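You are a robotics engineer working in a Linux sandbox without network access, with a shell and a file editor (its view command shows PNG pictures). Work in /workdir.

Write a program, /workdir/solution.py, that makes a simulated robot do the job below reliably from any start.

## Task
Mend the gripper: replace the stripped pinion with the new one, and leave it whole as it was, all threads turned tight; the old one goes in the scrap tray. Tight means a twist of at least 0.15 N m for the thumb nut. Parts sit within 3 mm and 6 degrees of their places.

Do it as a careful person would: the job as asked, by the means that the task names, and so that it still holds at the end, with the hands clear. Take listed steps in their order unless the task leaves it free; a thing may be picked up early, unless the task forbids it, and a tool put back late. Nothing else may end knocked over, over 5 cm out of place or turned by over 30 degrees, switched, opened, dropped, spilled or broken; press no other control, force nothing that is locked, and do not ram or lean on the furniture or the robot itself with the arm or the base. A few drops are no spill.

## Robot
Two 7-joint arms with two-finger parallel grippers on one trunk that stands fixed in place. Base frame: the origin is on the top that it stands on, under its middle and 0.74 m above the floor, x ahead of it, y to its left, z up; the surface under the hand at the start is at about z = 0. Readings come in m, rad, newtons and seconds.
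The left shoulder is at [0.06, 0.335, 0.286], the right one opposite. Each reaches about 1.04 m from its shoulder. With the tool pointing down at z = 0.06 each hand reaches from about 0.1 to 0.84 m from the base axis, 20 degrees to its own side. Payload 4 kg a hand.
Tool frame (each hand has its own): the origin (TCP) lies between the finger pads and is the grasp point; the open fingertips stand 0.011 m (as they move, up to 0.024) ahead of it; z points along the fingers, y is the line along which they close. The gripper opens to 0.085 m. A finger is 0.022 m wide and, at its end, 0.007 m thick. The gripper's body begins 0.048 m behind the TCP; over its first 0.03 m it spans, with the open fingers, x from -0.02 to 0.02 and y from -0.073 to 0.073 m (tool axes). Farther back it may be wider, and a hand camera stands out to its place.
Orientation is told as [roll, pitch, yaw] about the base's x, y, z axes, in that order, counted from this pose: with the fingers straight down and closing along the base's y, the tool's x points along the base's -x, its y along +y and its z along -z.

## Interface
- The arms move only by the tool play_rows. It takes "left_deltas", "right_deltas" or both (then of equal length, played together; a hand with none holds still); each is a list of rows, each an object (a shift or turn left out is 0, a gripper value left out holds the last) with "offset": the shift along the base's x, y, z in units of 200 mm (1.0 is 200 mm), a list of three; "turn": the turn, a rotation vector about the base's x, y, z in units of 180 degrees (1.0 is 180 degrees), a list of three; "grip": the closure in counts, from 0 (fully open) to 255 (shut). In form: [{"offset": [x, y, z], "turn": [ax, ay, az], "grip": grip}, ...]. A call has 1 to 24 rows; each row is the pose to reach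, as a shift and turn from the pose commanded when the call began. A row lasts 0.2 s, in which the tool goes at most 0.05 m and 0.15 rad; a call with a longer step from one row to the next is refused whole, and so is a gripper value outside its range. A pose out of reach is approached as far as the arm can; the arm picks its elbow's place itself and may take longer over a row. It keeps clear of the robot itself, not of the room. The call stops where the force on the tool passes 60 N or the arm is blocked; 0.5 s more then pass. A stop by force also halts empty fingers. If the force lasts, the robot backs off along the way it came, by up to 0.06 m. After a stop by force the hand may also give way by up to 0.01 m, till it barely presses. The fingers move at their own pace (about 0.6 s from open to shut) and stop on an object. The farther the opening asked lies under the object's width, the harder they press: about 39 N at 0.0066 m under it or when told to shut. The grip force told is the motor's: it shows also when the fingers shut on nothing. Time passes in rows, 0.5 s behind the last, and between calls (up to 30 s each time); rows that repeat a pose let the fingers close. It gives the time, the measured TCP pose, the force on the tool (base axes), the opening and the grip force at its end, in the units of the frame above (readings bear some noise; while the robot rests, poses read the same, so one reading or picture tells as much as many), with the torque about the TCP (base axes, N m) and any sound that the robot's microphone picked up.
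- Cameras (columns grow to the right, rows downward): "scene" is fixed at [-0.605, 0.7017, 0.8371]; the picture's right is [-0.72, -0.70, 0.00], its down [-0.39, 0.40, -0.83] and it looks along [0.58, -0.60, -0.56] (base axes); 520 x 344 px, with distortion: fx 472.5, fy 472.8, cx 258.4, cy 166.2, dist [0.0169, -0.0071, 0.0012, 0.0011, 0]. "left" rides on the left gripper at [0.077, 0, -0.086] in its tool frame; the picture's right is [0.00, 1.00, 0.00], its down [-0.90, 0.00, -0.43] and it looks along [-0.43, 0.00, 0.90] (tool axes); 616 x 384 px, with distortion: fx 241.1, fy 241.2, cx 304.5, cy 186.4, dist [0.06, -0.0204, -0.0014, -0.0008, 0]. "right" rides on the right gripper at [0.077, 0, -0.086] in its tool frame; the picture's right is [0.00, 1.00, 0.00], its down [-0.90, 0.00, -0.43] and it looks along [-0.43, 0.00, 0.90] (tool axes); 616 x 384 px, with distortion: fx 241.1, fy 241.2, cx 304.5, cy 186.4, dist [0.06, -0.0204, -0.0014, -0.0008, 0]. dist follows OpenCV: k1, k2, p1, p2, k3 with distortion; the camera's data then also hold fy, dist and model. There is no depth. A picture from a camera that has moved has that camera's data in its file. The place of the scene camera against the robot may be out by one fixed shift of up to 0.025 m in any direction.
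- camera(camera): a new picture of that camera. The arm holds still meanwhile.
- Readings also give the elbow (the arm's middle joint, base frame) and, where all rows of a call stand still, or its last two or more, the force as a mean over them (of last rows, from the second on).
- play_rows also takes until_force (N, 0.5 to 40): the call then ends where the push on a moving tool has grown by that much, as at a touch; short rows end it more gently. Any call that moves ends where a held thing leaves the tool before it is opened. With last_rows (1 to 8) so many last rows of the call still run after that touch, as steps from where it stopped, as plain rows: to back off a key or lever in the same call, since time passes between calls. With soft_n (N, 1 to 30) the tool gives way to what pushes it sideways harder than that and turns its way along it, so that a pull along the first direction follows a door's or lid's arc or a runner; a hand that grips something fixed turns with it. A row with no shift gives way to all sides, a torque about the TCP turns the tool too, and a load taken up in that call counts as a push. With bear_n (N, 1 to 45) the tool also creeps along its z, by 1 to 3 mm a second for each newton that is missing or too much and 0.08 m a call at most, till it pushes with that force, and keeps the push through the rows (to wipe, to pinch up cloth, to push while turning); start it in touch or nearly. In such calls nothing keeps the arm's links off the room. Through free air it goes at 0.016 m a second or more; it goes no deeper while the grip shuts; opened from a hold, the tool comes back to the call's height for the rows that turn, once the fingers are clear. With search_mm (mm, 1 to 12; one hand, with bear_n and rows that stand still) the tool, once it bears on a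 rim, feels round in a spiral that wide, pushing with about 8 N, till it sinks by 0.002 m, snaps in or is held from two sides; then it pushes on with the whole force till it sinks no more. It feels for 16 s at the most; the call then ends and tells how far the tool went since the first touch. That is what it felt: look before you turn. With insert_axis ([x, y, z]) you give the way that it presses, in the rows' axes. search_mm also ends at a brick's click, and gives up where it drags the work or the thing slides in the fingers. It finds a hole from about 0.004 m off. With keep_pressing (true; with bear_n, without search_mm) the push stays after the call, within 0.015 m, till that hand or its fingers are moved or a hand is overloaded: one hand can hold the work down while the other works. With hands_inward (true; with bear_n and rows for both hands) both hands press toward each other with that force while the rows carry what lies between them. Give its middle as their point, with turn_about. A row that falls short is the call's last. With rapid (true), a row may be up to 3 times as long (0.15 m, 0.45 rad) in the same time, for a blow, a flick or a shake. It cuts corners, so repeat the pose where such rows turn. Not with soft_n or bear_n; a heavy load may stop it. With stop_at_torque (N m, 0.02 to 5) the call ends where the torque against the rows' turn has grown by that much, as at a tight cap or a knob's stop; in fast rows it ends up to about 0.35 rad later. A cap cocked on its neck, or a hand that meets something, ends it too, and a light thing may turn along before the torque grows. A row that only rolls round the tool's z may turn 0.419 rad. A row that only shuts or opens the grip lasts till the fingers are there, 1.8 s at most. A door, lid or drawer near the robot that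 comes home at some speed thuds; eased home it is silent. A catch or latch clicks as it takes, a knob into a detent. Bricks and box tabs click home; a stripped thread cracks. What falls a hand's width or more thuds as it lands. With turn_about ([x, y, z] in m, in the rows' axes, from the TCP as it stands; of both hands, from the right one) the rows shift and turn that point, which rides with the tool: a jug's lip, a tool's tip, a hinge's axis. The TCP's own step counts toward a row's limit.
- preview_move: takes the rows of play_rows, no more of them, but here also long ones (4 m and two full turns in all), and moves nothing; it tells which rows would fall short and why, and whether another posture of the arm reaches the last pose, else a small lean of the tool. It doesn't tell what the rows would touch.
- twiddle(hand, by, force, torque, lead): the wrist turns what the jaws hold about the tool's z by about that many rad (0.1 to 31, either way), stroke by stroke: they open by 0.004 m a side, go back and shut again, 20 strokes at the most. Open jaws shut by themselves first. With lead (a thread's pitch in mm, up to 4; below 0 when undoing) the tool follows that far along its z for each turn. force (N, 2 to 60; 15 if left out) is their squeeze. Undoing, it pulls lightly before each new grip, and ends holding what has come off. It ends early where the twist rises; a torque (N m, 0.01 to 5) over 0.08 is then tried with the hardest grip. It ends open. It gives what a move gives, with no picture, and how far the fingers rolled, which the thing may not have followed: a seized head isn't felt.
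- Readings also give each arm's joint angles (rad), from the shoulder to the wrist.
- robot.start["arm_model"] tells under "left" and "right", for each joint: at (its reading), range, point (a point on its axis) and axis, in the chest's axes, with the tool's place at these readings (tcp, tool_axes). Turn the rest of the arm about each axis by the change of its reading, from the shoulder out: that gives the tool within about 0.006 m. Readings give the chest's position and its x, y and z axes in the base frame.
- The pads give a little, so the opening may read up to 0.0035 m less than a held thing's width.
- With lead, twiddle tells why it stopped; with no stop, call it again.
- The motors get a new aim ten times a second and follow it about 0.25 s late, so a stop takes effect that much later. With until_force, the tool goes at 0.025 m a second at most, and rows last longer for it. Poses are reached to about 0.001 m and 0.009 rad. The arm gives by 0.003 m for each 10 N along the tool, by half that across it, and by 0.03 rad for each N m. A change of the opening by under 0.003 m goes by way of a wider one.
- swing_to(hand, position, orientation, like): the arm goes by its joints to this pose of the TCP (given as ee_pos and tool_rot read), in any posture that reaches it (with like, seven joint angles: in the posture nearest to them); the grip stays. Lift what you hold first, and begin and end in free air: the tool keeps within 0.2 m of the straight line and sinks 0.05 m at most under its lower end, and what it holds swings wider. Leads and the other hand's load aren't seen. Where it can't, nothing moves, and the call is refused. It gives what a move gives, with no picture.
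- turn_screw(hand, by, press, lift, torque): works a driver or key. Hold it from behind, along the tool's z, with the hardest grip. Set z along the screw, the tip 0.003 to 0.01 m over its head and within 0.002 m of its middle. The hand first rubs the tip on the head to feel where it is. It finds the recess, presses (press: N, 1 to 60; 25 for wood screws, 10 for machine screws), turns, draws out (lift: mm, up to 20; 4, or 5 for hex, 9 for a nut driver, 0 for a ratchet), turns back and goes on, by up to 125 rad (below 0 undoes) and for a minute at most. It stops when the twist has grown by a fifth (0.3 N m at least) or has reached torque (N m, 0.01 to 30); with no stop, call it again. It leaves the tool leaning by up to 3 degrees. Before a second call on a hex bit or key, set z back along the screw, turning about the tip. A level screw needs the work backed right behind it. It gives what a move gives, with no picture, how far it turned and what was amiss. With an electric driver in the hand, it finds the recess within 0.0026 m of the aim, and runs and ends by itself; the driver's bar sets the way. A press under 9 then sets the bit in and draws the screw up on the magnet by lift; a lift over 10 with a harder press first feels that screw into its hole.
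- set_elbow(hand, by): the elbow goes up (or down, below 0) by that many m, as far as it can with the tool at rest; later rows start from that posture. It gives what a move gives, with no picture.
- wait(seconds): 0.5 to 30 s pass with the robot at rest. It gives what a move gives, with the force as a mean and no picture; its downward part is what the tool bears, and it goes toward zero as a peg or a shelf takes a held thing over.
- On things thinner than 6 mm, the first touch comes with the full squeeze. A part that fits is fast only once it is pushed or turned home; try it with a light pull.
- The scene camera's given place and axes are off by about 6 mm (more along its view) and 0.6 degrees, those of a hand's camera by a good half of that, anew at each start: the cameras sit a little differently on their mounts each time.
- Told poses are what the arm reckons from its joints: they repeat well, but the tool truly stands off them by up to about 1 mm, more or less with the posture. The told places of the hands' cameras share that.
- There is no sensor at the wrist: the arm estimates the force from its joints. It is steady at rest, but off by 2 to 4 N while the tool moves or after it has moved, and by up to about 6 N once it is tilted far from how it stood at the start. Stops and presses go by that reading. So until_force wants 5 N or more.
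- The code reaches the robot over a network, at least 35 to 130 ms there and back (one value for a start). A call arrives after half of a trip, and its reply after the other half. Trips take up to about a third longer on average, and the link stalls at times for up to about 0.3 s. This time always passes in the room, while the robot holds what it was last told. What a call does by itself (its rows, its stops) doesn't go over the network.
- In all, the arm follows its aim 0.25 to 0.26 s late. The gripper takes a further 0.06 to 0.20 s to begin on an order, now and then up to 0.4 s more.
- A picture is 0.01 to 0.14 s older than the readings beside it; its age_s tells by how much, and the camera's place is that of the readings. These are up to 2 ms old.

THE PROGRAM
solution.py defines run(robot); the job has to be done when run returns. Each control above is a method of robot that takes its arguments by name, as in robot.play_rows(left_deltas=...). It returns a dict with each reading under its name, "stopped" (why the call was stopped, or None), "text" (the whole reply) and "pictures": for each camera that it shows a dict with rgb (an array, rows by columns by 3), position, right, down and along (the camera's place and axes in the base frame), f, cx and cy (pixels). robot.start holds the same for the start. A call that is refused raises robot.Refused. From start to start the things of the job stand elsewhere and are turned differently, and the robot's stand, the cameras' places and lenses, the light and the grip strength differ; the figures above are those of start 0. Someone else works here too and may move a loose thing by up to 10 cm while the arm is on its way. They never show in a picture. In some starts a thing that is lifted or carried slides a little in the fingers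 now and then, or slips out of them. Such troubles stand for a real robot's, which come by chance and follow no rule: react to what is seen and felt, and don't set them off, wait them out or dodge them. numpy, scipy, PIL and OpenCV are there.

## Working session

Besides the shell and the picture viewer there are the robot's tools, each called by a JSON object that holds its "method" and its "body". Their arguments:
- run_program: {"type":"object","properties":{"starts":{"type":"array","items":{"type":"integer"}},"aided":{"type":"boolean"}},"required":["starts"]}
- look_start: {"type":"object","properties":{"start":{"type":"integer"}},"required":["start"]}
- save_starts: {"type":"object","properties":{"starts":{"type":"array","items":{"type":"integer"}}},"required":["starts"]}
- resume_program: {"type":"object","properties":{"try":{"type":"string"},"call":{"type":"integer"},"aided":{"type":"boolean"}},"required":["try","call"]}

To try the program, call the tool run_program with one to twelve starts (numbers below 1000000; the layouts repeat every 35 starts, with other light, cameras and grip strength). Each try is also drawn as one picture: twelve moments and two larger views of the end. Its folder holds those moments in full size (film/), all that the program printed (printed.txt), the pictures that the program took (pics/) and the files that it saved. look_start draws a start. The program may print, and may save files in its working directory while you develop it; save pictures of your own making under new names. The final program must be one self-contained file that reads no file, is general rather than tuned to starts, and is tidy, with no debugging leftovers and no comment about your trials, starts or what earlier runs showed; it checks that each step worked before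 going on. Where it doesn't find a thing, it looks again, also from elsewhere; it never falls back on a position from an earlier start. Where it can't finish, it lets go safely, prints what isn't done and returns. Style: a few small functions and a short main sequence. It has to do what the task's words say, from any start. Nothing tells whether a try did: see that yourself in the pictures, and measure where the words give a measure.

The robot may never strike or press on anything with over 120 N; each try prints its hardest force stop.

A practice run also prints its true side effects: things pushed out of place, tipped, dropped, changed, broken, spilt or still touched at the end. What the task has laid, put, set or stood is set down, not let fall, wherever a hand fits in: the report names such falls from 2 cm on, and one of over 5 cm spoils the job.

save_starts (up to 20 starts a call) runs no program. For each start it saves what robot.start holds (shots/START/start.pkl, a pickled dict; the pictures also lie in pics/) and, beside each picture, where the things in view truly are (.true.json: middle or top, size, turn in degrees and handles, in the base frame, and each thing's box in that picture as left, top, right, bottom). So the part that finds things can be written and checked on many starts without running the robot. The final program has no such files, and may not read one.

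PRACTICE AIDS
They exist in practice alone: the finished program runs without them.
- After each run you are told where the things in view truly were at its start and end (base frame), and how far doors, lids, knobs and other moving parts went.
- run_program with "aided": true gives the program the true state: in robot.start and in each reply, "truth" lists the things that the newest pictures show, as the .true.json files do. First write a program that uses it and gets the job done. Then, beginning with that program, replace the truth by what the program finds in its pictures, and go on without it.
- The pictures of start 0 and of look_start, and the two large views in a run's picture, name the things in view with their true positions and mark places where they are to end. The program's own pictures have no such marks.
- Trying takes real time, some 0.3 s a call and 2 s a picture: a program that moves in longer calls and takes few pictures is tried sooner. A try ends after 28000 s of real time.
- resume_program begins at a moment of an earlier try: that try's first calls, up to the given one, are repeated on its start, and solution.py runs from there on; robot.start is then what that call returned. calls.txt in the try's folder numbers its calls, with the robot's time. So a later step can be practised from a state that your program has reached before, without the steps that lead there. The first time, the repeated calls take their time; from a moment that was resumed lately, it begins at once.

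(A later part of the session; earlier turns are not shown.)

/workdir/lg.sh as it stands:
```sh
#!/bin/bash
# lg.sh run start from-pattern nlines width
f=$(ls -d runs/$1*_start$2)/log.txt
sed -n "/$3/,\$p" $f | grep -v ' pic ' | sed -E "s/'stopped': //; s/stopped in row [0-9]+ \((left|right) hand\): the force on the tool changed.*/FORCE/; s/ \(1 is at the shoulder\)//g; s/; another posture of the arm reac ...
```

{"method": "run_program", "body": {"starts": [47,48,49,50,51,52,53,54,57,58,62,63], "aided": true}}

```text
start 47: the program ran to its end; ended at 1171 s after 620 calls; force stops 0; side effects: none; picture: runs/040_start47/film.png
truly, at the start (base frame, m): gripper body middle [0.189, -0.079, 0.025], turned 147.0 degrees; short rack finger middle [0.205, -0.017, 0.025], turned 147.0 degrees; long rack finger middle [0.227, -0.054, 0.025], turned 147.0 degrees; window cover middle [0.192, -0.073, 0.036], turned 147.0 degrees; thumb nut middle [0.215, -0.088, 0.047], turned 147.0 degrees; thumb nut middle [0.169, -0.059, 0.047], turned 147.0 degrees; stripped pinion middle [0.192, -0.073, 0.032], turned 147.0 degrees; scrap tray middle [0.177, -0.387, 0.015], turned 87.0 degrees
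truly, at the end (base frame, m): gripper body middle [0.183, -0.077, 0.025], turned 145.0 degrees; short rack finger middle [0.202, -0.016, 0.025], turned 145.0 degrees; long rack finger middle [0.222, -0.053, 0.025], turned 145.0 degrees; new pinion middle [0.187, -0.071, 0.032], turned -66.0 degrees; window cover middle [0.187, -0.071, 0.035], turned 145.0 degrees; thumb nut middle [0.209, -0.087, 0.047], turned 25.0 degrees; thumb nut middle [0.165, -0.056, 0.047], turned 50.0 degrees; stripped pinion middle [0.177, -0.388, 0.016], turned 59.0 degrees; scrap tray top [0.177, -0.387, 0.004], turned 87.0 degrees
Setback: swing_to was refused: it found no way there; nothing moved
The gripper is mended.
t 1170.7 cpu 48

start 48: the program ran to its end; ended at 1089 s after 593 calls; force stops 0; side effects: none; picture: runs/040_start48/film.png
truly, at the start (base frame, m): gripper body middle [0.097, -0.161, 0.025], turned -161.0 degrees; short rack finger middle [0.059, -0.11, 0.025], turned -161.0 degrees; long rack finger middle [0.102, -0.116, 0.025], turned -161.0 degrees; new pinion middle [-0.057, -0.246, 0.012], turned -53.0 degrees; window cover middle [0.095, -0.155, 0.036], turned -161.0 degrees; thumb nut middle [0.121, -0.146, 0.047], turned -161.0 degrees; thumb nut middle [0.07, -0.164, 0.047], turned -161.0 degrees; stripped pinion middle [0.095, -0.155, 0.032], turned -161.0 degrees; scrap tray top [0.091, 0.149, 0.004], turned -69.0 degrees; leaflet middle [0.379, -0.075, 0.133], turned -83.0 degrees; hex key set middle [0.454, -0.69, 0.014], turned 115.0 degrees
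truly, at the end (base frame, m): gripper body middle [0.095, -0.164, 0.025], turned -166.0 degrees; short rack finger middle [0.061, -0.11, 0.025], turned -166.0 degrees; long rack finger middle [0.103, -0.12, 0.025], turned -166.0 degrees; new pinion middle [0.093, -0.158, 0.032], turned -137.0 degrees; window cover middle [0.093, -0.158, 0.035], turned -166.0 degrees; thumb nut middle [0.12, -0.151, 0.047], turned -171.0 degrees; thumb nut middle [0.067, -0.164, 0.047], turned 167.0 degrees; stripped pinion middle [0.091, 0.151, 0.016], turned 60.0 degrees; scrap tray top [0.091, 0.149, 0.004], turned -69.0 degrees; leaflet middle [0.379, -0.075, 0.133], turned -83.0 degrees
The gripper is mended.
t 1088.8 cpu 40

start 49: the program ran to its end; ended at 1097 s after 600 calls; force stops 0; side effects: none; picture: runs/040_start49/film.png
truly, at the start (base frame, m): gripper body middle [0.195, -0.023, 0.025], turned -115.0 degrees; short rack finger middle [0.132, -0.014, 0.025], turned -115.0 degrees; long rack finger middle [0.166, 0.013, 0.025], turned -115.0 degrees; new pinion middle [0.022, -0.214, 0.012], turned 42.0 degrees; window cover middle [0.189, -0.02, 0.036], turned -115.0 degrees; thumb nut middle [0.201, 0.005, 0.047], turned -115.0 degrees; thumb nut middle [0.178, -0.044, 0.047], turned -115.0 degrees; stripped pinion middle [0.189, -0.02, 0.032], turned -115.0 degrees; scrap tray top [0.214, 0.259, 0.004], turned -91.0 degrees; leaflet middle [0.444, -0.023, 0.133], turned -84.0 degrees; scrap tray middle [0.214, 0.259, 0.015], turned -91.0 degrees; calculator middle [0.483, 0.55, 0.01], turned -98.0 degrees
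truly, at the end (base frame, m): gripper body middle [0.196, -0.02, 0.025], turned -113.0 degrees; short rack finger middle [0.133, -0.013, 0.025], turned -114.0 degrees; long rack finger middle [0.165, 0.014, 0.025], turned -113.0 degrees; new pinion middle [0.19, -0.018, 0.032], turned 125.0 degrees; window cover middle [0.19, -0.018, 0.035], turned -113.0 degrees; thumb nut middle [0.2, 0.007, 0.047], turned -102.0 degrees; thumb nut middle [0.179, -0.043, 0.047], turned -128.0 degrees; stripped pinion middle [0.214, 0.26, 0.016], turned -179.0 degrees; scrap tray top [0.214, 0.259, 0.004], turned -91.0 degrees; leaflet middle [0.444, -0.023, 0.133], turned -84.0 degrees; scrap tray middle [0.214, 0.259, 0.015], turned -91.0 degrees
The gripper is mended.
t 1097.4 cpu 48

start 50: the program ran to its end; ended at 1115 s after 615 calls; force stops 0; side effects: none; picture: runs/040_start50/film.png
truly, at the start (base frame, m): gripper body middle [0.172, -0.093, 0.025], turned -123.0 degrees; short rack finger middle [0.11, -0.077, 0.025], turned -123.0 degrees; long rack finger middle [0.147, -0.054, 0.025], turned -123.0 degrees; window cover middle [0.166, -0.09, 0.036], turned -123.0 degrees; thumb nut middle [0.181, -0.067, 0.047], turned -123.0 degrees; thumb nut middle [0.152, -0.112, 0.047], turned -123.0 degrees; stripped pinion middle [0.166, -0.09, 0.032], turned -123.0 degrees; scrap tray top [0.136, 0.105, 0.004], turned 168.0 degrees; leaflet middle [0.401, 0.088, 0.133], turned -88.0 degrees; hex key set middle [0.504, -0.54, 0.014], turned 115.0 degrees
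truly, at the end (base frame, m): gripper body middle [0.174, -0.093, 0.025], turned -123.0 degrees; short rack finger middle [0.113, -0.077, 0.025], turned -123.0 degrees; long rack finger middle [0.15, -0.054, 0.025], turned -122.0 degrees; new pinion middle [0.169, -0.089, 0.032], turned -3.0 degrees; window cover middle [0.168, -0.089, 0.035], turned -123.0 degrees; thumb nut middle [0.184, -0.067, 0.047], turned -180.0 degrees; thumb nut middle [0.154, -0.112, 0.047], turned 178.0 degrees; stripped pinion middle [0.134, 0.104, 0.016], turned 149.0 degrees; scrap tray top [0.136, 0.105, 0.004], turned 168.0 degrees; leaflet middle [0.401, 0.088, 0.133], turned -88.0 degrees; scrap tray middle [0.136, 0.105, 0.015], turned 168.0 degrees
The gripper is mended.
t 1115.0 cpu 50

start 51: the program ran to its end; ended at 1123 s after 615 calls; force stops 0; side effects: none; picture: runs/040_start51/film.png
truly, at the start (base frame, m): gripper body middle [0.179, -0.07, 0.025], turned -140.0 degrees; short rack finger middle [0.125, -0.036, 0.025], turned -140.0 degrees; long rack finger middle [0.167, -0.025, 0.025], turned -140.0 degrees; new pinion middle [0.073, -0.202, 0.012], turned 112.0 degrees; window cover middle [0.175, -0.065, 0.036], turned -140.0 degrees; thumb nut middle [0.196, -0.047, 0.047], turned -140.0 degrees; thumb nut middle [0.154, -0.082, 0.047], turned -140.0 degrees; stripped pinion middle [0.175, -0.065, 0.032], turned -140.0 degrees; scrap tray top [0.245, 0.288, 0.004], turned -72.0 degrees; leaflet middle [0.449, -0.052, 0.133], turned -101.0 degrees; scrap tray middle [0.245, 0.288, 0.015], turned -72.0 degrees; hex key set middle [0.504, -0.54, 0.014], turned 115.0 degrees
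truly, at the end (base frame, m): gripper body middle [0.182, -0.076, 0.025], turned -152.0 degrees; short rack finger middle [0.136, -0.031, 0.025], turned -152.0 degrees; long rack finger middle [0.179, -0.03, 0.025], turned -152.0 degrees; new pinion middle [0.179, -0.07, 0.032], turned 117.0 degrees; window cover middle [0.179, -0.07, 0.035], turned -152.0 degrees; thumb nut middle [0.203, -0.057, 0.047], turned -150.0 degrees; thumb nut middle [0.155, -0.082, 0.047], turned -173.0 degrees; stripped pinion middle [0.244, 0.29, 0.016], turned 108.0 degrees; scrap tray top [0.245, 0.288, 0.004], turned -72.0 degrees; leaflet middle [0.449, -0.052, 0.133], turned -101.0 degrees
Setback: the fingers missed the old pinion
The gripper is mended.
t 1122.9 cpu 46

start 52: the program ran to its end; ended at 1115 s after 602 calls; force stops 0; side effects: none; picture: runs/040_start52/film.png
truly, at the start (base frame, m): gripper body middle [0.226, 0.167, 0.025], turned 86.0 degrees; short rack finger middle [0.288, 0.182, 0.025], turned 86.0 degrees; long rack finger middle [0.266, 0.145, 0.025], turned 86.0 degrees; new pinion middle [0.046, 0.246, 0.012], turned 136.0 degrees; window cover middle [0.233, 0.166, 0.036], turned 86.0 degrees; thumb nut middle [0.231, 0.139, 0.047], turned 86.0 degrees; thumb nut middle [0.234, 0.193, 0.047], turned 86.0 degrees; stripped pinion middle [0.233, 0.166, 0.032], turned 86.0 degrees; scrap tray top [0.136, -0.158, 0.004], turned 110.0 degrees; scrap tray middle [0.136, -0.158, 0.015], turned 110.0 degrees
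truly, at the end (base frame, m): gripper body middle [0.222, 0.163, 0.025], turned 89.0 degrees; short rack finger middle [0.283, 0.18, 0.025], turned 88.0 degrees; long rack finger middle [0.263, 0.143, 0.025], turned 89.0 degrees; new pinion middle [0.228, 0.163, 0.032], turned 177.0 degrees; window cover middle [0.228, 0.163, 0.035], turned 89.0 degrees; thumb nut middle [0.228, 0.136, 0.047], turned -3.0 degrees; thumb nut middle [0.229, 0.19, 0.047], turned 33.0 degrees; stripped pinion middle [0.136, -0.159, 0.016], turned 90.0 degrees; scrap tray top [0.136, -0.158, 0.004], turned 110.0 degrees
The gripper is mended.
t 1114.9 cpu 47

start 53: the program ran to its end; ended at 1047 s after 573 calls; force stops 0; side effects: none; picture: runs/040_start53/film.png
truly, at the start (base frame, m): gripper body middle [0.178, -0.168, 0.025], turned -65.0 degrees; short rack finger middle [0.131, -0.211, 0.025], turned -65.0 degrees; long rack finger middle [0.132, -0.168, 0.025], turned -65.0 degrees; new pinion middle [0.208, -0.394, 0.012], turned -127.0 degrees; window cover middle [0.172, -0.171, 0.036], turned -65.0 degrees; thumb nut middle [0.161, -0.146, 0.047], turned -65.0 degrees; thumb nut middle [0.183, -0.196, 0.047], turned -65.0 degrees; stripped pinion middle [0.172, -0.171, 0.032], turned -65.0 degrees; scrap tray top [0.151, 0.077, 0.004], turned -82.0 degrees; leaflet middle [0.47, -0.184, 0.133], turned -84.0 degrees; hex key set middle [0.504, -0.74, 0.014], turned 115.0 degrees
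truly, at the end (base frame, m): gripper body middle [0.18, -0.171, 0.025], turned -67.0 degrees; short rack finger middle [0.132, -0.212, 0.025], turned -67.0 degrees; long rack finger middle [0.135, -0.17, 0.025], turned -67.0 degrees; new pinion middle [0.174, -0.173, 0.032], turned -67.0 degrees; window cover middle [0.175, -0.174, 0.035], turned -66.0 degrees; thumb nut middle [0.164, -0.148, 0.047], turned -163.0 degrees; thumb nut middle [0.185, -0.198, 0.047], turned -169.0 degrees; stripped pinion middle [0.15, 0.076, 0.016], turned -30.0 degrees; scrap tray top [0.151, 0.077, 0.004], turned -82.0 degrees; leaflet middle [0.47, -0.184, 0.133], turned -84.0 degrees; scrap tray middle [0.151, 0.077, 0.015], turned -82.0 degrees
The gripper is mended.
t 1047.2 cpu 38

start 54: the program ran to its end; ended at 1136 s after 608 calls; force stops 0; side effects: none; picture: runs/040_start54/film.png
truly, at the start (base frame, m): gripper body middle [0.211, -0.135, 0.025], turned -47.0 degrees; short rack finger middle [0.18, -0.19, 0.025], turned -47.0 degrees; long rack finger middle [0.167, -0.148, 0.025], turned -47.0 degrees; new pinion middle [0.029, -0.131, 0.012], turned -6.0 degrees; window cover middle [0.206, -0.139, 0.036], turned -47.0 degrees; thumb nut middle [0.188, -0.119, 0.047], turned -47.0 degrees; thumb nut middle [0.225, -0.159, 0.047], turned -47.0 degrees; leaflet middle [0.463, -0.058, 0.133], turned -87.0 degrees; hex key set middle [0.504, -0.64, 0.014], turned 115.0 degrees
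truly, at the end (base frame, m): gripper body middle [0.215, -0.134, 0.025], turned -48.0 degrees; short rack finger middle [0.183, -0.189, 0.025], turned -48.0 degrees; long rack finger middle [0.171, -0.147, 0.025], turned -48.0 degrees; new pinion middle [0.21, -0.138, 0.032], turned 71.0 degrees; window cover middle [0.21, -0.139, 0.035], turned -48.0 degrees; thumb nut middle [0.192, -0.118, 0.047], turned -142.0 degrees; thumb nut middle [0.228, -0.158, 0.047], turned -161.0 degrees; stripped pinion middle [0.191, 0.216, 0.016], turned -120.0 degrees; leaflet middle [0.463, -0.058, 0.133], turned -87.0 degrees
The gripper is mended.
t 1136.3 cpu 44

start 57: the program ran to its end; ended at 1304 s after 749 calls; force stops 0; side effects: none; picture: runs/040_start57/film.png
truly, at the start (base frame, m): gripper body middle [0.132, -0.148, 0.025], turned -100.0 degrees; short rack finger middle [0.069, -0.157, 0.025], turned -100.0 degrees; long rack finger middle [0.094, -0.122, 0.025], turned -100.0 degrees; new pinion middle [0.279, -0.244, 0.012], turned 178.0 degrees; window cover middle [0.126, -0.147, 0.036], turned -100.0 degrees; thumb nut middle [0.13, -0.12, 0.047], turned -100.0 degrees; thumb nut middle [0.121, -0.173, 0.047], turned -100.0 degrees; stripped pinion middle [0.126, -0.147, 0.032], turned -100.0 degrees; leaflet middle [0.437, -0.094, 0.133], turned -82.0 degrees; hex key set middle [0.504, -0.64, 0.014], turned 115.0 degrees
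truly, at the end (base frame, m): gripper body middle [0.131, -0.147, 0.025], turned -101.0 degrees; short rack finger middle [0.067, -0.154, 0.025], turned -101.0 degrees; long rack finger middle [0.093, -0.12, 0.025], turned -101.0 degrees; new pinion middle [0.124, -0.146, 0.032], turned -162.0 degrees; window cover middle [0.124, -0.147, 0.035], turned -101.0 degrees; thumb nut middle [0.129, -0.119, 0.047], turned -175.0 degrees; thumb nut middle [0.119, -0.172, 0.047], turned 165.0 degrees; stripped pinion middle [0.219, 0.179, 0.016], turned 16.0 degrees; scrap tray top [0.22, 0.179, 0.004], turned -83.0 degrees; leaflet middle [0.437, -0.094, 0.133], turned -82.0 degrees
Setback: the old pinion slipped out of the fingers
Setback: the old pinion slipped out of the fingers
Setback: the old pinion slipped out of the fingers
Setback: the new pinion has slid in the fingers
Setback: the cover slipped out of the fingers
The gripper is mended.
t 1304.3 cpu 71

start 58: the program ran to its end; ended at 1101 s after 599 calls; force stops 0; side effects: none; picture: runs/040_start58/film.png
truly, at the start (base frame, m): gripper body middle [0.242, -0.175, 0.025], turned 89.0 degrees; short rack finger middle [0.303, -0.157, 0.025], turned 89.0 degrees; long rack finger middle [0.283, -0.196, 0.025], turned 89.0 degrees; new pinion middle [0.171, -0.317, 0.012], turned 51.0 degrees; window cover middle [0.249, -0.175, 0.036], turned 89.0 degrees; thumb nut middle [0.248, -0.202, 0.047], turned 89.0 degrees; thumb nut middle [0.249, -0.148, 0.047], turned 89.0 degrees; stripped pinion middle [0.249, -0.175, 0.032], turned 89.0 degrees; scrap tray top [0.323, -0.42, 0.004], turned 112.0 degrees; scrap tray middle [0.323, -0.42, 0.015], turned 112.0 degrees
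truly, at the end (base frame, m): gripper body middle [0.24, -0.176, 0.025], turned 90.0 degrees; short rack finger middle [0.301, -0.157, 0.025], turned 90.0 degrees; long rack finger middle [0.281, -0.195, 0.025], turned 90.0 degrees; new pinion middle [0.247, -0.176, 0.032], turned 59.0 degrees; window cover middle [0.247, -0.176, 0.035], turned 90.0 degrees; thumb nut middle [0.247, -0.203, 0.047], turned 41.0 degrees; thumb nut middle [0.247, -0.149, 0.047], turned 21.0 degrees; stripped pinion middle [0.323, -0.42, 0.016], turned 0.0 degrees; scrap tray top [0.323, -0.42, 0.004], turned 112.0 degrees
The gripper is mended.
t 1100.7 cpu 47

start 62: the program ran to its end; ended at 1088 s after 580 calls; force stops 0; side effects: none; picture: runs/040_start62/film.png
truly, at the start (base frame, m): gripper body middle [0.181, 0.122, 0.025], turned 150.0 degrees; short rack finger middle [0.194, 0.184, 0.025], turned 150.0 degrees; long rack finger middle [0.219, 0.148, 0.025], turned 150.0 degrees; new pinion middle [-0.042, 0.31, 0.012], turned -3.0 degrees; window cover middle [0.184, 0.127, 0.036], turned 150.0 degrees; thumb nut middle [0.208, 0.114, 0.047], turned 150.0 degrees; thumb nut middle [0.161, 0.141, 0.047], turned 150.0 degrees; stripped pinion middle [0.184, 0.127, 0.032], turned 150.0 degrees; scrap tray top [0.206, -0.074, 0.004], turned 101.0 degrees; scrap tray middle [0.206, -0.074, 0.015], turned 101.0 degrees
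truly, at the end (base frame, m): gripper body middle [0.179, 0.12, 0.025], turned 149.0 degrees; short rack finger middle [0.194, 0.182, 0.025], turned 148.0 degrees; long rack finger middle [0.217, 0.145, 0.025], turned 149.0 degrees; new pinion middle [0.183, 0.125, 0.032], turned 119.0 degrees; window cover middle [0.183, 0.126, 0.035], turned 149.0 degrees; thumb nut middle [0.206, 0.112, 0.047], turned 8.0 degrees; thumb nut middle [0.16, 0.14, 0.047], turned 9.0 degrees; stripped pinion middle [0.204, -0.074, 0.016], turned 30.0 degrees; scrap tray top [0.206, -0.074, 0.004], turned 101.0 degrees; scrap tray middle [0.206, -0.074, 0.015], turned 101.0 degrees
The gripper is mended.
t 1088.2 cpu 41

start 63: the program ran to its end; ended at 1836 s after 1001 calls; force stops 0; side effects: none; picture: runs/040_start63/film.png
truly, at the start (base frame, m): gripper body middle [0.16, 0.021, 0.025], turned 119.0 degrees; short rack finger middle [0.204, 0.068, 0.025], turned 119.0 degrees; long rack finger middle [0.206, 0.024, 0.025], turned 119.0 degrees; new pinion middle [0.191, 0.253, 0.012], turned -174.0 degrees; window cover middle [0.166, 0.024, 0.036], turned 119.0 degrees; thumb nut middle [0.179, 0.001, 0.047], turned 119.0 degrees; thumb nut middle [0.153, 0.048, 0.047], turned 119.0 degrees; stripped pinion middle [0.166, 0.024, 0.032], turned 119.0 degrees; scrap tray top [0.036, -0.162, 0.004], turned 100.0 degrees
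truly, at the end (base frame, m): gripper body middle [0.159, 0.019, 0.025], turned 126.0 degrees; short rack finger middle [0.196, 0.07, 0.025], turned 126.0 degrees; long rack finger middle [0.203, 0.028, 0.025], turned 127.0 degrees; new pinion middle [0.191, 0.253, 0.012], turned -174.0 degrees; window cover middle [0.256, 0.008, 0.019], turned 80.0 degrees; thumb nut middle [0.268, -0.068, 0.007], turned 13.0 degrees; thumb nut middle [0.203, 0.155, 0.007], turned -54.0 degrees; stripped pinion middle [0.164, 0.023, 0.032], turned 126.0 degrees; scrap tray top [0.036, -0.162, 0.004], turned 100.0 degrees; scrap tray middle [0.036, -0.162, 0.015], turned 100.0 degrees
Setback: the cover slipped out of the fingers
Setback: the cover does not come to stand upright
Setback: the cover does not come to stand upright
Setback: the cover does not come to stand upright
Setback: the cover does not come to stand upright
Not done: take off the cover; put the old pinion in the scrap tray; fit the new pinion; put the cover back; screw the first thumb nut tight; screw the second thumb nut tight; look at the work
t 1836.0 cpu 126
```

```bash
cd /workdir && grep -E 'SETBACK|rescue|lying|====' runs/040_start63/log.txt | cut -c1-150 | head -70; ./lg.sh 040 63 'take off the cover' 22 220
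```

```text
==== look over the table t=0 cpu=0 fitter=None
==== take off the first thumb nut t=28.7 cpu=13 fitter=right
==== take off the second thumb nut t=273.9 cpu=16 fitter=right
==== take off the cover t=491.8 cpu=19 fitter=right
==== SETBACK the cover slipped out of the fingers t=508.6 cpu=21 fitter=right
     lying 0.90
     lying 0.91
     rescue right tilt -0.25 w 0.0456 x 0.042 lean 0.78 snag 0.0077
     lying 0.90
     rescue left tilt 0.25 w 0.0456 x 0.042 lean 0.76 snag 0.0072
     lying 0.89
     rescue left tilt -0.25 w 0.0456 x -0.042 lean 0.72 snag 0.0026
     lying 0.85
     rescue right tilt 0.25 w 0.0456 x -0.042 lean 0.87 snag 0.0094
     lying 0.88
     rescue left tilt -0.25 w 0.0456 x 0.042 lean 0.82 snag 0.0062
     lying 0.86
     rescue right tilt 0.00 w 0.0456 x 0.000 lean 0.84 snag 0.0105
     lying 0.89
     rescue left tilt 0.25 w 0.0456 x 0.038 lean 0.85 snag 0.0076
==== SETBACK the cover does not come to stand upright t=810.2 cpu=48 fitter=right
     lying 0.88
     rescue right tilt 0.50 w 0.0456 x 0.004 lean 0.89 snag 0.0096
     lying 0.91
     rescue left tilt -0.50 w 0.0456 x 0.004 lean 0.87 snag 0.0095
     lying 0.89
     rescue right tilt -0.50 w 0.0456 x -0.036 lean 0.94 snag 0.0092
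     lying 0.90
     rescue right tilt -0.50 w 0.0456 x 0.036 lean 0.93 snag 0.0082
     lying 0.90
     rescue left tilt -0.50 w 0.0456 x 0.036 lean 0.93 snag 0.0084
     lying 0.90
     rescue left tilt 0.50 w 0.0456 x -0.036 lean 0.97 snag 0.0091
     lying 0.90
     rescue right tilt 0.75 w 0.0456 x 0.019 lean 1.07 snag 0.0107
     lying 0.92
     rescue right tilt 0.00 w 0.0456 x 0.040 lean 0.80 snag 0.0078
==== SETBACK the cover does not come to stand upright t=1150.2 cpu=76 fitter=right
     lying 0.92
     rescue left tilt 0.00 w 0.0456 x 0.000 lean 0.84 snag 0.0095
     lying 0.90
     rescue right tilt 0.00 w 0.0456 x 0.000 lean 0.86 snag 0.0083
     lying 0.91
     rescue left tilt -0.50 w 0.0456 x 0.044 lean 0.94 snag 0.0089
     lying 0.90
     rescue left tilt -0.25 w 0.0456 x -0.042 lean 0.93 snag 0.0104
     lying 0.90
     rescue right tilt 0.50 w 0.0456 x 0.004 lean 0.99 snag 0.0102
     lying 0.91
     rescue left tilt 0.50 w 0.0456 x 0.036 lean 0.97 snag 0.0095
     lying 0.91
     rescue left tilt 0.75 w 0.0456 x 0.049 lean 1.13 snag 0.0100
     lying 0.90
     rescue right tilt -0.50 w 0.0456 x 0.004 lean 1.03 snag 0.0104
==== SETBACK the cover does not come to stand upright t=1519.0 cpu=102 fitter=right
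     lying 0.90
     rescue right tilt 0.00 w 0.0456 x 0.000 lean 0.91 snag 0.0103
     lying 0.91
     rescue left tilt 0.25 w 0.0456 x 0.002 lean 0.95 snag 0.0112
     lying 0.91
     rescue right tilt 0.00 w 0.0456 x 0.000 lean 0.94 snag 0.0091
     lying 0.90
     rescue left tilt 0.00 w 0.0456 x 0.040 lean 0.91 snag 0.0090
     lying 0.90
     rescue left tilt -0.75 w 0.0456 x -0.031 lean 1.13 snag 0.0115
     lying 0.89
     rescue left tilt 0.75 w 0.0456 x 0.049 lean 1.12 snag 0.0101
     lying 0.89
     rescue right tilt -0.50 w 0.0456 x 0.004 lean 1.02 snag 0.0101
     lying 0.91
==== take off the cover t=491.8 cpu=19 fitter=right
  #222 t494.6 r  p[.1835,-.004,.115] r[.002,.002,-.951] w.0357 g0 F[.7,1.1,1.3] Mz-.05 q [.1 .6 .9] e.67 
     spot gripper [.1643 .0226 .    ] -> [.1644 .023  .    ] 125.8
  #224 t496.0 r  p[.1833,-.0041,.1148] r[-.002,.0,-.955] w.0514 g0 F[-.2,.9,.9] Mz.02 q [.1 .7 .8] e.67 
  #226 t497.0 r  p[.1646,.0236,.0941] r[-.002,-.002,-.946] w.0514 g0 F[.0,-.8,.8] Mz.01 q [.1 .6 .8] e.66 
  #228 t498.1 r  p[.1642,.0231,.0838] r[-.002,.0,-.946] w.0514 g0 F[-1.6,1.0,2.6] Mz.19 q [.1 .6 .8] e.66 
  #229 t50.0 r {'until_force': 6} p[.1646,.0229,.0545] r[-.004,-.002,-.946] w.0522 g1 F[-.8,-.8,4.7] Mz.08 q [.2 .5 .8] e.64 
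  #230 t501.5 r  p[.1643,.0235,.0559] r[-.005,-.002,-.944] w.0455 g38 F[-1.5,-1.6,4.8] Mz-.09 q [.2 .5 .8] e.64 
  #231 t503.1 r  p[.1645,.0233,.0828] r[-.004,-.002,-.944] w.0455 g38 F[-.7,.7,1.3] Mz-.21 q [.1 .6 .8] e.65 
  #233 t508.6 r  p[.292,.0136,.0827] r[-.003,-.003,-2.705] w.0 g29 F[1.0,.0,.5] Mz-.06 q [-.3  .7 -.3] e.64 {'stopped in row 16 (right hand): the held thing left the tool; the commanded pose is now the measured one','sto
==== SETBACK the cover slipped out of the fingers t=508.6 cpu=21 fitter=right
  #234 t509.9 r  p[.2921,.0135,.0826] r[-.003,-.003,-2.705] w.008 g0 F[.6,.3,.3] Mz.01 q [-.3  .7 -.3] e.64 
  #235 t51.9 r  p[.2923,.0141,.1105] r[-.003,-.002,-2.703] w.008 g0 F[-.7,1.0,-1.7] Mz-.13 q [-.2  .8 -.3] e.65 
  #237 t513.9 r  p[.2923,.0144,.1246] r[.002,-.002,2.68] w.008 g0 F[-1.0,.2,-.1] Mz.0 q [-.4  .8 -1. ] e.65 
  #239 t516.5 r  p[.2922,.0143,.125] r[.002,.004,-2.096] w.008 g0 F[-1.0,-.2,2.2] Mz.01 q [-.1  .8  .2] e.66 
  #240 t517.3 r  p[.2921,.0142,.1247] r[.002,.002,-2.099] w.008 g0 F[-.8,-.3,2.1] Mz.07 q [-.1  .8  .2] e.66 
  #242 t52.0 r  p[.2918,.0136,.1246] r[.003,-.004,-.592] w.008 g0 F[.6,-.8,1.8] Mz.03 q [.2 .8 1.4] e.66 
  #243 t52.8 r  p[.2919,.0135,.1253] r[.003,-.003,-.595] w.008 g0 F[-.1,.5,1.1] Mz-.02 q [.2 .8 1.4] e.66 
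     lying .90
  #246 t529.2 r  p[.258,.0097,.1248] r[.002,.0,2.686] w.008 g0 F[-1.3,-.3,.9] Mz-.04 q [-.4  .8 -1.1] e.66 
  #248 t531.8 r  p[.2585,.0095,.1252] r[.0,.002,-2.091] w.008 g0 F[-.1,.8,1.4] Mz-.04 q [-.1  .7  .1] e.67 
  #249 t532.7 r  p[.2582,.0094,.1251] r[-.002,.002,-2.096] w.008 g0 F[.3,.8,1.2] Mz-.04 q [-.1  .7  .1] e.67 
```

View /workdir/runs/040_start63/film.png

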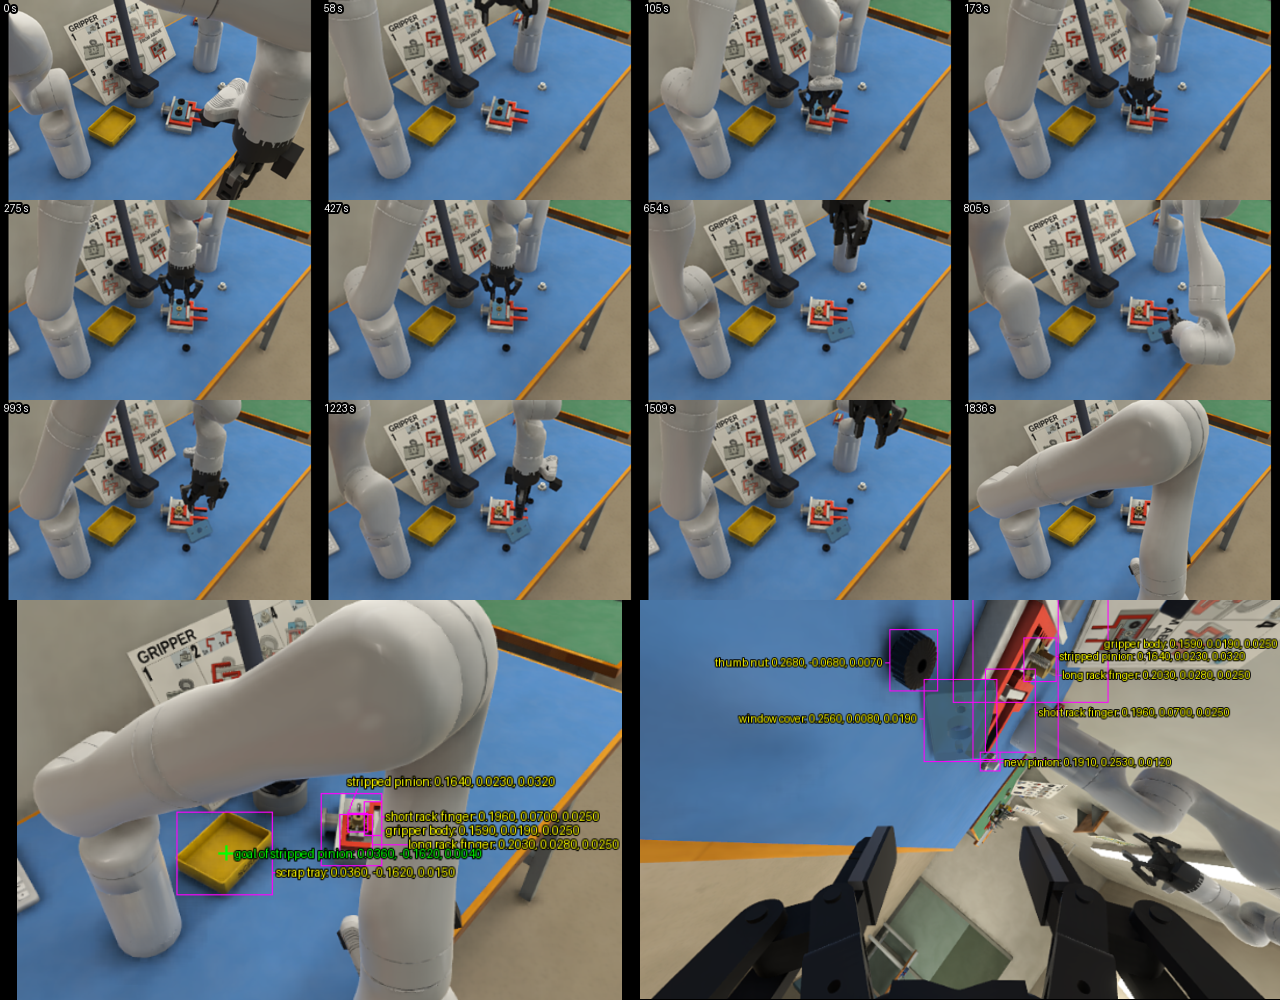

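```bash
cd /workdir && cat x6.py; echo ------; cat x5.py; echo ------; cat mk.sh; echo; grep -n -B12 -A3 SETBACK runs/040_start51/log.txt | cut -c1-230; echo; grep -B8 -A2 SETBACK runs/040_start47/log.txt | cut -c1-230
```

```text
def run(robot):
    room = Room(); arm = Arm(robot, 'left', room)
    end = best_posture(room, 'left', outward('left', -1.2, 0.4))[1]
    def state():
        pts = balls('left', arm.joints[None])
        print(arm.pose.p.round(3), arm.joints, 'elbow', arm.reading('elbow'), [round((g - RADII).min(), 3) for g in robot_gaps(pts)], 'strain', strains(room, 'left', arm.joints[None]).round(2), 'best', best_posture(room, 'left', arm.pose)[0].round(2))
    def go():
        state()
        via = joint_way(room, 'left', arm.joints, end)[1][0]
        try: arm.swing_to(tool_at('left', via), via); print('ok'); return True
        except Setback as e: print(e)
    if go(): return
    print(arm.call('set_elbow', hand='left', by=0.1))
    if go(): return
    arm.move(arm.pose.shifted(0.06 * Z), slack=1)
    if go(): return
    arm.move(arm.pose.shifted(-0.06 * X), slack=1)
    if go(): return
------

_CYCLES = {'first thumb nut': 4, 'cover': 4, 'old pinion': 1, 'new pinion': 3}
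_locate = Bench.locate
def _locate2(self, thing, place):
    n = len(_SHOTS); p = _locate(self, thing, place)
    _SHOTS[-1]['locate'] = dict(first=n, name=thing.name, place=place, fitted=set(self.fitted), pose=p and tuple(p))
    ts = [t for s in _SHOTS[n:] for t in s['truth'] or [] if t['name'][:5] == {'first': 'thumb', 'secon': 'thumb', 'cover': 'windo', 'old p': 'strip', 'new p': 'new p'}[thing.name[:5]] and 'centre' in t]
    g = self.places['gripper'].inverse()
    log('  LOCATE', thing.name, p and f"{(g.at(p.at((0, 0, thing.grip.size[2] / 2))) * 1000).round()} T{np.degrees(p.tilt):.0f}", 'TRUE', *{f"{(g.at(t['centre']) * 1000).round()} T{t['tilt']}" for t in ts})
    return p
Bench.locate = _locate2
def _toss(bench, thing, rng):
    arm, seat = bring(bench, thing)
    tool = (seat @ arm.held.tool).shifted((CARRY - thing.seat[2]) * Z)
    arm.travel(tool)
    a = rng.uniform(0, 7); way = np.array([np.cos(a), np.sin(a), 0]); d = rng.uniform(0.01, 0.075)
    tool = tool.turned(rng.normal(0, 0.1, 3))
    arm.move(tool.shifted((d - 0.03) * way + 0.004 * Z))
    c = int(255 * (1 - (thing.grip.width + 0.006) / 0.085))
    rows = arm.rows([tool.shifted((d - 0.03 + k * 0.015) * way + 0.004 * Z) for k in range(1, 6)])
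    log('  TOSS', thing.name, round(d, 3))
    arm.call('play_rows', **{arm.hand + '_deltas': [dict(r, grip=c) for r in rows]})
    arm.play([arm.pose], closure=255)
def _run(robot):
    bench = Bench(robot); rng = np.random.default_rng(int(abs(robot.start['left_ee_pos'][0]) * 1e4))
    def tosses(thing):
        for k in range(_CYCLES.get(thing.name, 0)):
            note(bench, f'toss {thing.name} {k}')
            try: _toss(bench, thing, rng)
            except Setback as e: log('  setback', e)
            ok = attempt(bench, Bench.tidy, tries=1)
            print(thing.name, k, ok); log('  RESULT', ok)
            if not ok:
                bench.room.astray.clear(); attempt(bench, Bench.tidy, tries=1); return False
        return True
    note(bench, 'survey'); attempt(bench, Bench.survey)
    for nut in NUTS:
        note(bench, 'unscrew'); attempt(bench, unscrew, nut)
        if nut is NUTS[0]: tosses(nut)
    note(bench, 'cover'); attempt(bench, remove_cover)
    if not tosses(COVER): return
    note(bench, 'old'); attempt(bench, lambda b: b.put_aside(lift_out(b, OLD_PINION, 0.028)))
    tosses(OLD_PINION); tosses(NEW_PINION)
------
#!/bin/bash
# mk.sh file : solution.py = library + experiment
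cd /workdir; cat src/[a-y]_*.py | grep -v '^ *note(' > solution.py; cat $1 >> solution.py

257-  #258 t533.0 play_ r  p[0.0518, -0.6147, 0.42] r[0.004, -0.002, 1.539] w0.0404 g0 F[-0.4, 0.7, -0.7] Mz-0.05 q [ 0.   1.6 -0. ] e0.71 
258-  #259 t536.8 swing r  p[0.3488, -0.4493, 0.3961] r[0.005, -0.002, 2.702] w0.0404 g0 F[-1.6, -1.1, 0.3] Mz-0.1 q [ 0.   1.6 -0.1] e0.71 
259-  #260 t541.6 swing r  p[0.2837, -0.0842, 0.3696] r[0.002, 0.0, -2.41] w0.0404 g0 F[-0.1, -0.8, 0.1] Mz0.06 q [ 0.   1.5 -0.1] e0.71 
260-  #262 t543.7 play_ r  p[0.2839, -0.0842, 0.1155] r[0.0, -0.004, -2.412] w0.0404 g0 F[0.4, 0.8, 0.7] Mz0.13 q [ 0.1  0.6 -0.2] e0.68 
261-  #263 pic right gripper [0.18, -0.069, 0.025] y-138 short ra[0.125, -0.038, 0.025] y-138 long rac[0.166, -0.026, 0.025] y-138 new pini[0.073, -0.202, 0.012] y112 window c[-0.004, -0.133, 0.005] y-138 thumb nu[0.269, 0.028, 0.
262-     spot old pinion [ 0.284 -0.084  0.   ] -> [ 0.2838 -0.0839  0.    ] -168.2
263-  #264 t545.0 play_ r  p[0.2833, -0.0844, 0.08] r[0.0, -0.002, -2.412] w0.0404 g0 F[-0.9, 0.0, 0.3] Mz0.06 q [ 0.1  0.5 -0.2] e0.66 
264-  #265 pic right gripper [0.18, -0.069, 0.025] y-138 short ra[0.125, -0.038, 0.025] y-138 long rac[0.166, -0.026, 0.025] y-138 new pini[0.073, -0.202, 0.012] y112 window c[-0.004, -0.133, 0.005] y-138 thumb nu[0.269, 0.028, 0.
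265-     spot old pinion [ 0.2838 -0.0839  0.    ] -> [ 0.2833 -0.0858  0.    ] -168.2
266-  #266 t546.4 play_ r  p[0.2833, -0.085, 0.0654] r[0.0, -0.002, -2.412] w0.0404 g0 F[0.1, -0.1, 1.2] Mz0.09 q [ 0.1  0.5 -0.2] e0.66 
267-  #267 t548.1 play_ r {'until_force': 6} p[0.2835, -0.0856, 0.0361] r[0.0, -0.002, -2.412] w0.0404 g0 F[-1.3, 0.2, 1.9] Mz0.11 q [ 0.1  0.4 -0.2] e0.64 
268-  #268 t549.4 play_ r  p[0.2831, -0.0858, 0.0359] r[0.0, -0.002, -2.412] w0.0 g22 F[-0.9, -0.4, 1.2] Mz0.16 q [ 0.1  0.3 -0.2] e0.64 
269:==== SETBACK the fingers missed the old pinion t=549.4 cpu=30 fitter=left
270-  #269 t550.5 play_ r  p[0.2831, -0.0858, 0.0358] r[0.0, -0.002, -2.412] w0.0079 g0 F[-0.8, -0.1, 0.4] Mz0.11 q [ 0.1  0.3 -0.2] e0.64 
271-  #270 t551.7 play_ r  p[0.2834, -0.0857, 0.0967] r[0.0, 0.002, -2.412] w0.0079 g0 F[-0.4, 0.8, -0.2] Mz-0.15 q [ 0.1  0.6 -0.2] e0.67 
272-  #271 t553.8 play_ r  p[0.2832, -0.086, 0.0961] r[0.0, -0.002, -2.412] w0.04 g0 F[-1.2, 0.3, 0.1] Mz-0.08 q [ 0.1  0.6 -0.2] e0.67 

  #293 t587.2 play_ l  p[0.1876, 0.0675, 0.3696] r[0.0, 0.003, 0.499] w0.0181 g35 F[0.6, 0.3, 0.9] Mz0.08 q [ 2.6 -1.8 -0.7] e0.61 
  #294 t591.5 swing l  p[0.464, -0.1692, 0.4047] r[-0.986, -0.215, 0.335] w0.0181 g35 F[-1.6, 2.3, -1.2] Mz0.39 q [ 1.8 -0.7  0.1] e0.68 
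  REFUSED swing_to it found no way there; nothing moved
  #295 t592.6 play_ l  p[0.4636, -0.1688, 0.4646] r[-0.984, -0.215, 0.334] w0.0181 g35 F[-0.8, 2.8, 0.3] Mz0.22 q [ 2.  -0.7 -0.2] e0.69 
  REFUSED swing_to it found no way there; nothing moved
  #296 t593.8 play_ l  p[0.4637, -0.1684, 0.5248] r[-0.984, -0.215, 0.335] w0.0181 g35 F[-3.6, 3.8, -0.1] Mz0.41 q [ 2.1 -0.9 -0.4] e0.69 
  REFUSED swing_to it found no way there; nothing moved
  REFUSED swing_to it found no way there; nothing moved
==== SETBACK swing_to was refused: it found no way there; nothing moved t=593.8 cpu=36 fitter=left
  #297 t594.9 play_ l  p[0.4639, -0.1685, 0.5243] r[-0.986, -0.215, 0.335] w0.0181 g35 F[-4.0, 4.0, 0.7] Mz0.45 q [ 2.1 -0.9 -0.4] e0.69 
  #298 t601.2 swing l  p[0.5294, -0.191, 0.6157] r[-1.525, 0.124, 0.662] w0.0181 g35 F[-2.8, 3.1, 1.5] Mz0.23 q [ 1.  -0.4  0.3] e0.69 
```

```bash
cd /workdir && grep -h -A1 -E 'rescue' runs/037_start*/log.txt | grep -oE 'snag [0-9.]+' | sort | uniq -c | awk '{printf "%s:%s ", $3, $1}'; echo; grep 'spot gripper' runs/040_start51/log.txt | cut -c1-120; grep -E '====' runs/040_start57/log.txt | cut -c1-100
```

```text
0.0000:42 0.0002:2 0.0004:2 0.0005:2 0.0006:1 0.0008:1 0.0010:1 0.0013:1 0.0016:1 0.0021:1 0.0026:1 0.0027:1 0.0028:1 0.0039:1 0.0040:1 0.0045:1 0.0048:1 0.0056:1 0.0057:1 0.0060:1 0.0082:1 0.0089:1 
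     spot gripper [ 0.1736 -0.0638  0.    ] -> [ 0.1747 -0.0637  0.    ] -140.0
     spot gripper [ 0.1747 -0.0637  0.    ] -> [ 0.1753 -0.0643  0.    ] -138.8
     spot gripper [ 0.1753 -0.0643  0.    ] -> [ 0.175  -0.0641  0.    ] -138.2
     spot gripper [ 0.175  -0.0641  0.    ] -> [ 0.175  -0.0643  0.    ] -138.2
     spot gripper [ 0.175  -0.0643  0.    ] -> [ 0.1747 -0.064   0.    ] -138.4
     spot gripper [ 0.1747 -0.064   0.    ] -> [ 0.1752 -0.0643  0.    ] -138.2
     spot gripper [ 0.1752 -0.0643  0.    ] -> [ 0.1755 -0.0638  0.    ] -138.2
     spot gripper [ 0.1755 -0.0638  0.    ] -> [ 0.1744 -0.0637  0.    ] -141.1
     spot gripper [ 0.1744 -0.0637  0.    ] -> [ 0.1754 -0.0639  0.    ] -140.5
     spot gripper [ 0.1754 -0.0639  0.    ] -> [ 0.1789 -0.0691  0.    ] -152.4
     spot gripper [ 0.1789 -0.0691  0.    ] -> [ 0.1789 -0.0699  0.    ] -152.4
==== look over the table t=0 cpu=1 fitter=None
==== take off the first thumb nut t=24.8 cpu=16 fitter=left
==== take off the second thumb nut t=262.7 cpu=19 fitter=left
==== take off the cover t=473.1 cpu=21 fitter=left
==== put the old pinion in the scrap tray t=491.1 cpu=23 fitter=left
==== SETBACK the old pinion slipped out of the fingers t=511.7 cpu=32 fitter=left
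==== SETBACK the old pinion slipped out of the fingers t=565.8 cpu=40 fitter=left
==== SETBACK the old pinion slipped out of the fingers t=686.5 cpu=51 fitter=left
==== fit the new pinion t=718.8 cpu=55 fitter=left
==== SETBACK the new pinion has slid in the fingers t=758.4 cpu=57 fitter=left
==== put the cover back t=789.8 cpu=60 fitter=left
==== SETBACK the cover slipped out of the fingers t=802.0 cpu=61 fitter=left
==== screw the first thumb nut tight t=836.2 cpu=65 fitter=left
==== screw the second thumb nut tight t=1069.2 cpu=68 fitter=left
==== look at the work t=1300.7 cpu=71 fitter=left
```

```bash
cd /workdir && sed -n '/screw the first thumb nut tight/,/screw the second/p' runs/040_start51/log.txt | grep -E 'bear_n|pic left|spot' | sed -E 's/short ra.*//; s/stopped in row/ROW/' | cut -c1-250 | tail -22; echo; grep -n -A22 '#283 ' runs/040_start47/log.txt | grep -v ' pic ' | cut -c1-190
```

```text
  #357 pic left gripper [0.18, -0.069, 0.025] y-138 
     spot gripper [ 0.1752 -0.0643  0.    ] -> [ 0.1755 -0.0638  0.    ] -138.2
  #361 pic left gripper [0.18, -0.069, 0.025] y-138 
     spot first thumb nut [0.268 0.028 0.   ] -> [0.2685 0.0279 0.    ] 40.0
  #363 pic left gripper [0.18, -0.069, 0.025] y-138 
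     spot first thumb nut [0.2685 0.0279 0.    ] -> [0.2679 0.028  0.    ] 40.0
  #370 pic left gripper [0.18, -0.069, 0.025] y-138 
  #445 pic left gripper [0.18, -0.069, 0.025] y-141 
     spot gripper [ 0.1755 -0.0638  0.    ] -> [ 0.1744 -0.0637  0.    ] -141.1
  #449 pic left gripper [0.18, -0.069, 0.025] y-141 
  #454 t846.0 play_ l {'bear_n': np.float64(5.440000000000001), 'stop_at_torque': 0.3} p[0.1955, -0.0467, 0.0691] r[-0.002, -0.006, 0.389] w0.0236 g31 F[0.5, 1.8, 5.9] Mz-0.08 q [0.5 0.7 1. ] e0.62 
  #457 pic left gripper [0.18, -0.069, 0.025] y-141 
  #461 t858.8 play_ l {'bear_n': np.float64(5.280000000000001), 'stop_at_torque': 0.3} p[0.1948, -0.0471, 0.0686] r[0.0, -0.002, 0.62] w0.0232 g30 F[0.4, -2.1, 0.5] Mz0.04 q [0.5 0.7 0.8] e0.63 {'stopped': 'ROW 20 (left hand): the torque grew by the 
  #464 pic left gripper [0.18, -0.068, 0.025] y-140 
  #468 t868.8 play_ l {'bear_n': np.float64(5.440000000000001), 'stop_at_torque': 0.3} p[0.1948, -0.0472, 0.0683] r[-0.002, 0.0, 1.005] w0.0236 g31 F[-0.2, 0.1, 1.9] Mz-0.04 q [0.4 0.6 0.5] e0.63 {'stopped': 'ROW 13 (left hand): the torque grew by th
  #471 pic left gripper [0.179, -0.068, 0.025] y-140 
  #475 t880.4 play_ l {'bear_n': np.float64(5.359999999999999), 'stop_at_torque': 0.3} p[0.1955, -0.0462, 0.0668] r[0.0, 0.004, 0.405] w0.0232 g31 F[-1.3, -2.2, 2.9] Mz0.26 q [0.6 0.7 1. ] e0.62 {'stopped': 'ROW 23 (left hand): the torque grew by the
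  #478 pic left gripper [0.179, -0.068, 0.025] y-141 

283:  #283 t564.6 play_ l  p[-0.1276, 0.0612, 0.0575] r[0.0, 0.998, 2.222] w0.0399 g0 F[-1.5, 4.5, 2.5] Mz0.2 q [-0.1  0.5 -1.8] e0.41 
285-     spot new pinion [-0.0941  0.0181  0.    ] -> [-0.0944  0.0175  0.    ] 7.5
286-  #285 t566.1 play_ l  p[-0.1198, 0.0504, 0.0498] r[0.0, 0.998, 2.229] w0.0399 g0 F[-2.9, 3.8, 0.9] Mz0.32 q [-0.1  0.5 -1.9] e0.41 
287-  #286 t568.1 play_ l {'until_force': 6} p[-0.1043, 0.0308, 0.0334] r[0.002, 0.998, 2.231] w0.0399 g0 F[-4.3, 1.9, 2.4] Mz0.66 q [-0.1  0.4 -1.8] e0.39 
288-  #287 t569.4 play_ l  p[-0.1045, 0.0309, 0.0335] r[0.004, 0.998, 2.231] w0.0181 g35 F[-5.1, 2.3, 1.8] Mz0.72 q [-0.1  0.4 -1.8] e0.39 
289-  #288 t570.8 play_ l  p[-0.1039, 0.0308, 0.0939] r[0.002, 0.998, 2.231] w0.0181 g35 F[-3.1, 2.9, -0.4] Mz0.37 q [-0.   0.4 -1.8] e0.44 
290-  #290 t576.3 play_ l  p[0.1605, -0.0547, 0.1159] r[0.0, 0.003, 2.599] w0.0181 g35 F[0.2, -0.5, 2.7] Mz-0.08 q [ 0.5  0.8 -1.3] e0.64 
291-  #292 t581.3 play_ l  p[0.1869, 0.0681, 0.0938] r[0.0, 1.002, 0.505] w0.0181 g35 F[-0.6, -0.5, 0.9] Mz-0.11 q [ 2.5 -1.  -0.3] e0.56 
292-  #293 t587.2 play_ l  p[0.1876, 0.0675, 0.3696] r[0.0, 0.003, 0.499] w0.0181 g35 F[0.6, 0.3, 0.9] Mz0.08 q [ 2.6 -1.8 -0.7] e0.61 
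293-  #294 t591.5 swing l  p[0.464, -0.1692, 0.4047] r[-0.986, -0.215, 0.335] w0.0181 g35 F[-1.6, 2.3, -1.2] Mz0.39 q [ 1.8 -0.7  0.1] e0.68 
294-  REFUSED swing_to it found no way there; nothing moved
295-  #295 t592.6 play_ l  p[0.4636, -0.1688, 0.4646] r[-0.984, -0.215, 0.334] w0.0181 g35 F[-0.8, 2.8, 0.3] Mz0.22 q [ 2.  -0.7 -0.2] e0.69 
296-  REFUSED swing_to it found no way there; nothing moved
297-  #296 t593.8 play_ l  p[0.4637, -0.1684, 0.5248] r[-0.984, -0.215, 0.335] w0.0181 g35 F[-3.6, 3.8, -0.1] Mz0.41 q [ 2.1 -0.9 -0.4] e0.69 
298-  REFUSED swing_to it found no way there; nothing moved
299-  REFUSED swing_to it found no way there; nothing moved
300-==== SETBACK swing_to was refused: it found no way there; nothing moved t=593.8 cpu=36 fitter=left
301-  #297 t594.9 play_ l  p[0.4639, -0.1685, 0.5243] r[-0.986, -0.215, 0.335] w0.0181 g35 F[-4.0, 4.0, 0.7] Mz0.45 q [ 2.1 -0.9 -0.4] e0.69 
302-  #298 t601.2 swing l  p[0.5294, -0.191, 0.6157] r[-1.525, 0.124, 0.662] w0.0181 g35 F[-2.8, 3.1, 1.5] Mz0.23 q [ 1.  -0.4  0.3] e0.69 
303-  #299 t606.8 swing l  p[0.5288, -0.1453, 0.4347] r[-0.997, 0.562, 1.171] w0.0181 g35 F[-3.0, 2.6, 1.1] Mz0.21 q [-0.1  0.1  1. ] e0.69 
304-  #300 t612.9 swing l  p[0.285, -0.2284, 0.3697] r[-0.007, 1.0, 1.543] w0.0181 g34 F[-3.2, 0.1, 0.0] Mz0.58 q [-1.3  0.6  1.7] e0.69 
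305-  #302 t616.0 play_ l  p[0.2831, -0.2282, 0.0945] r[-0.007, 1.002, 1.545] w0.0181 g36 F[-3.8, 1.7, 0.3] Mz0.72 q [-2.3  1.   2.8] e0.57 
```

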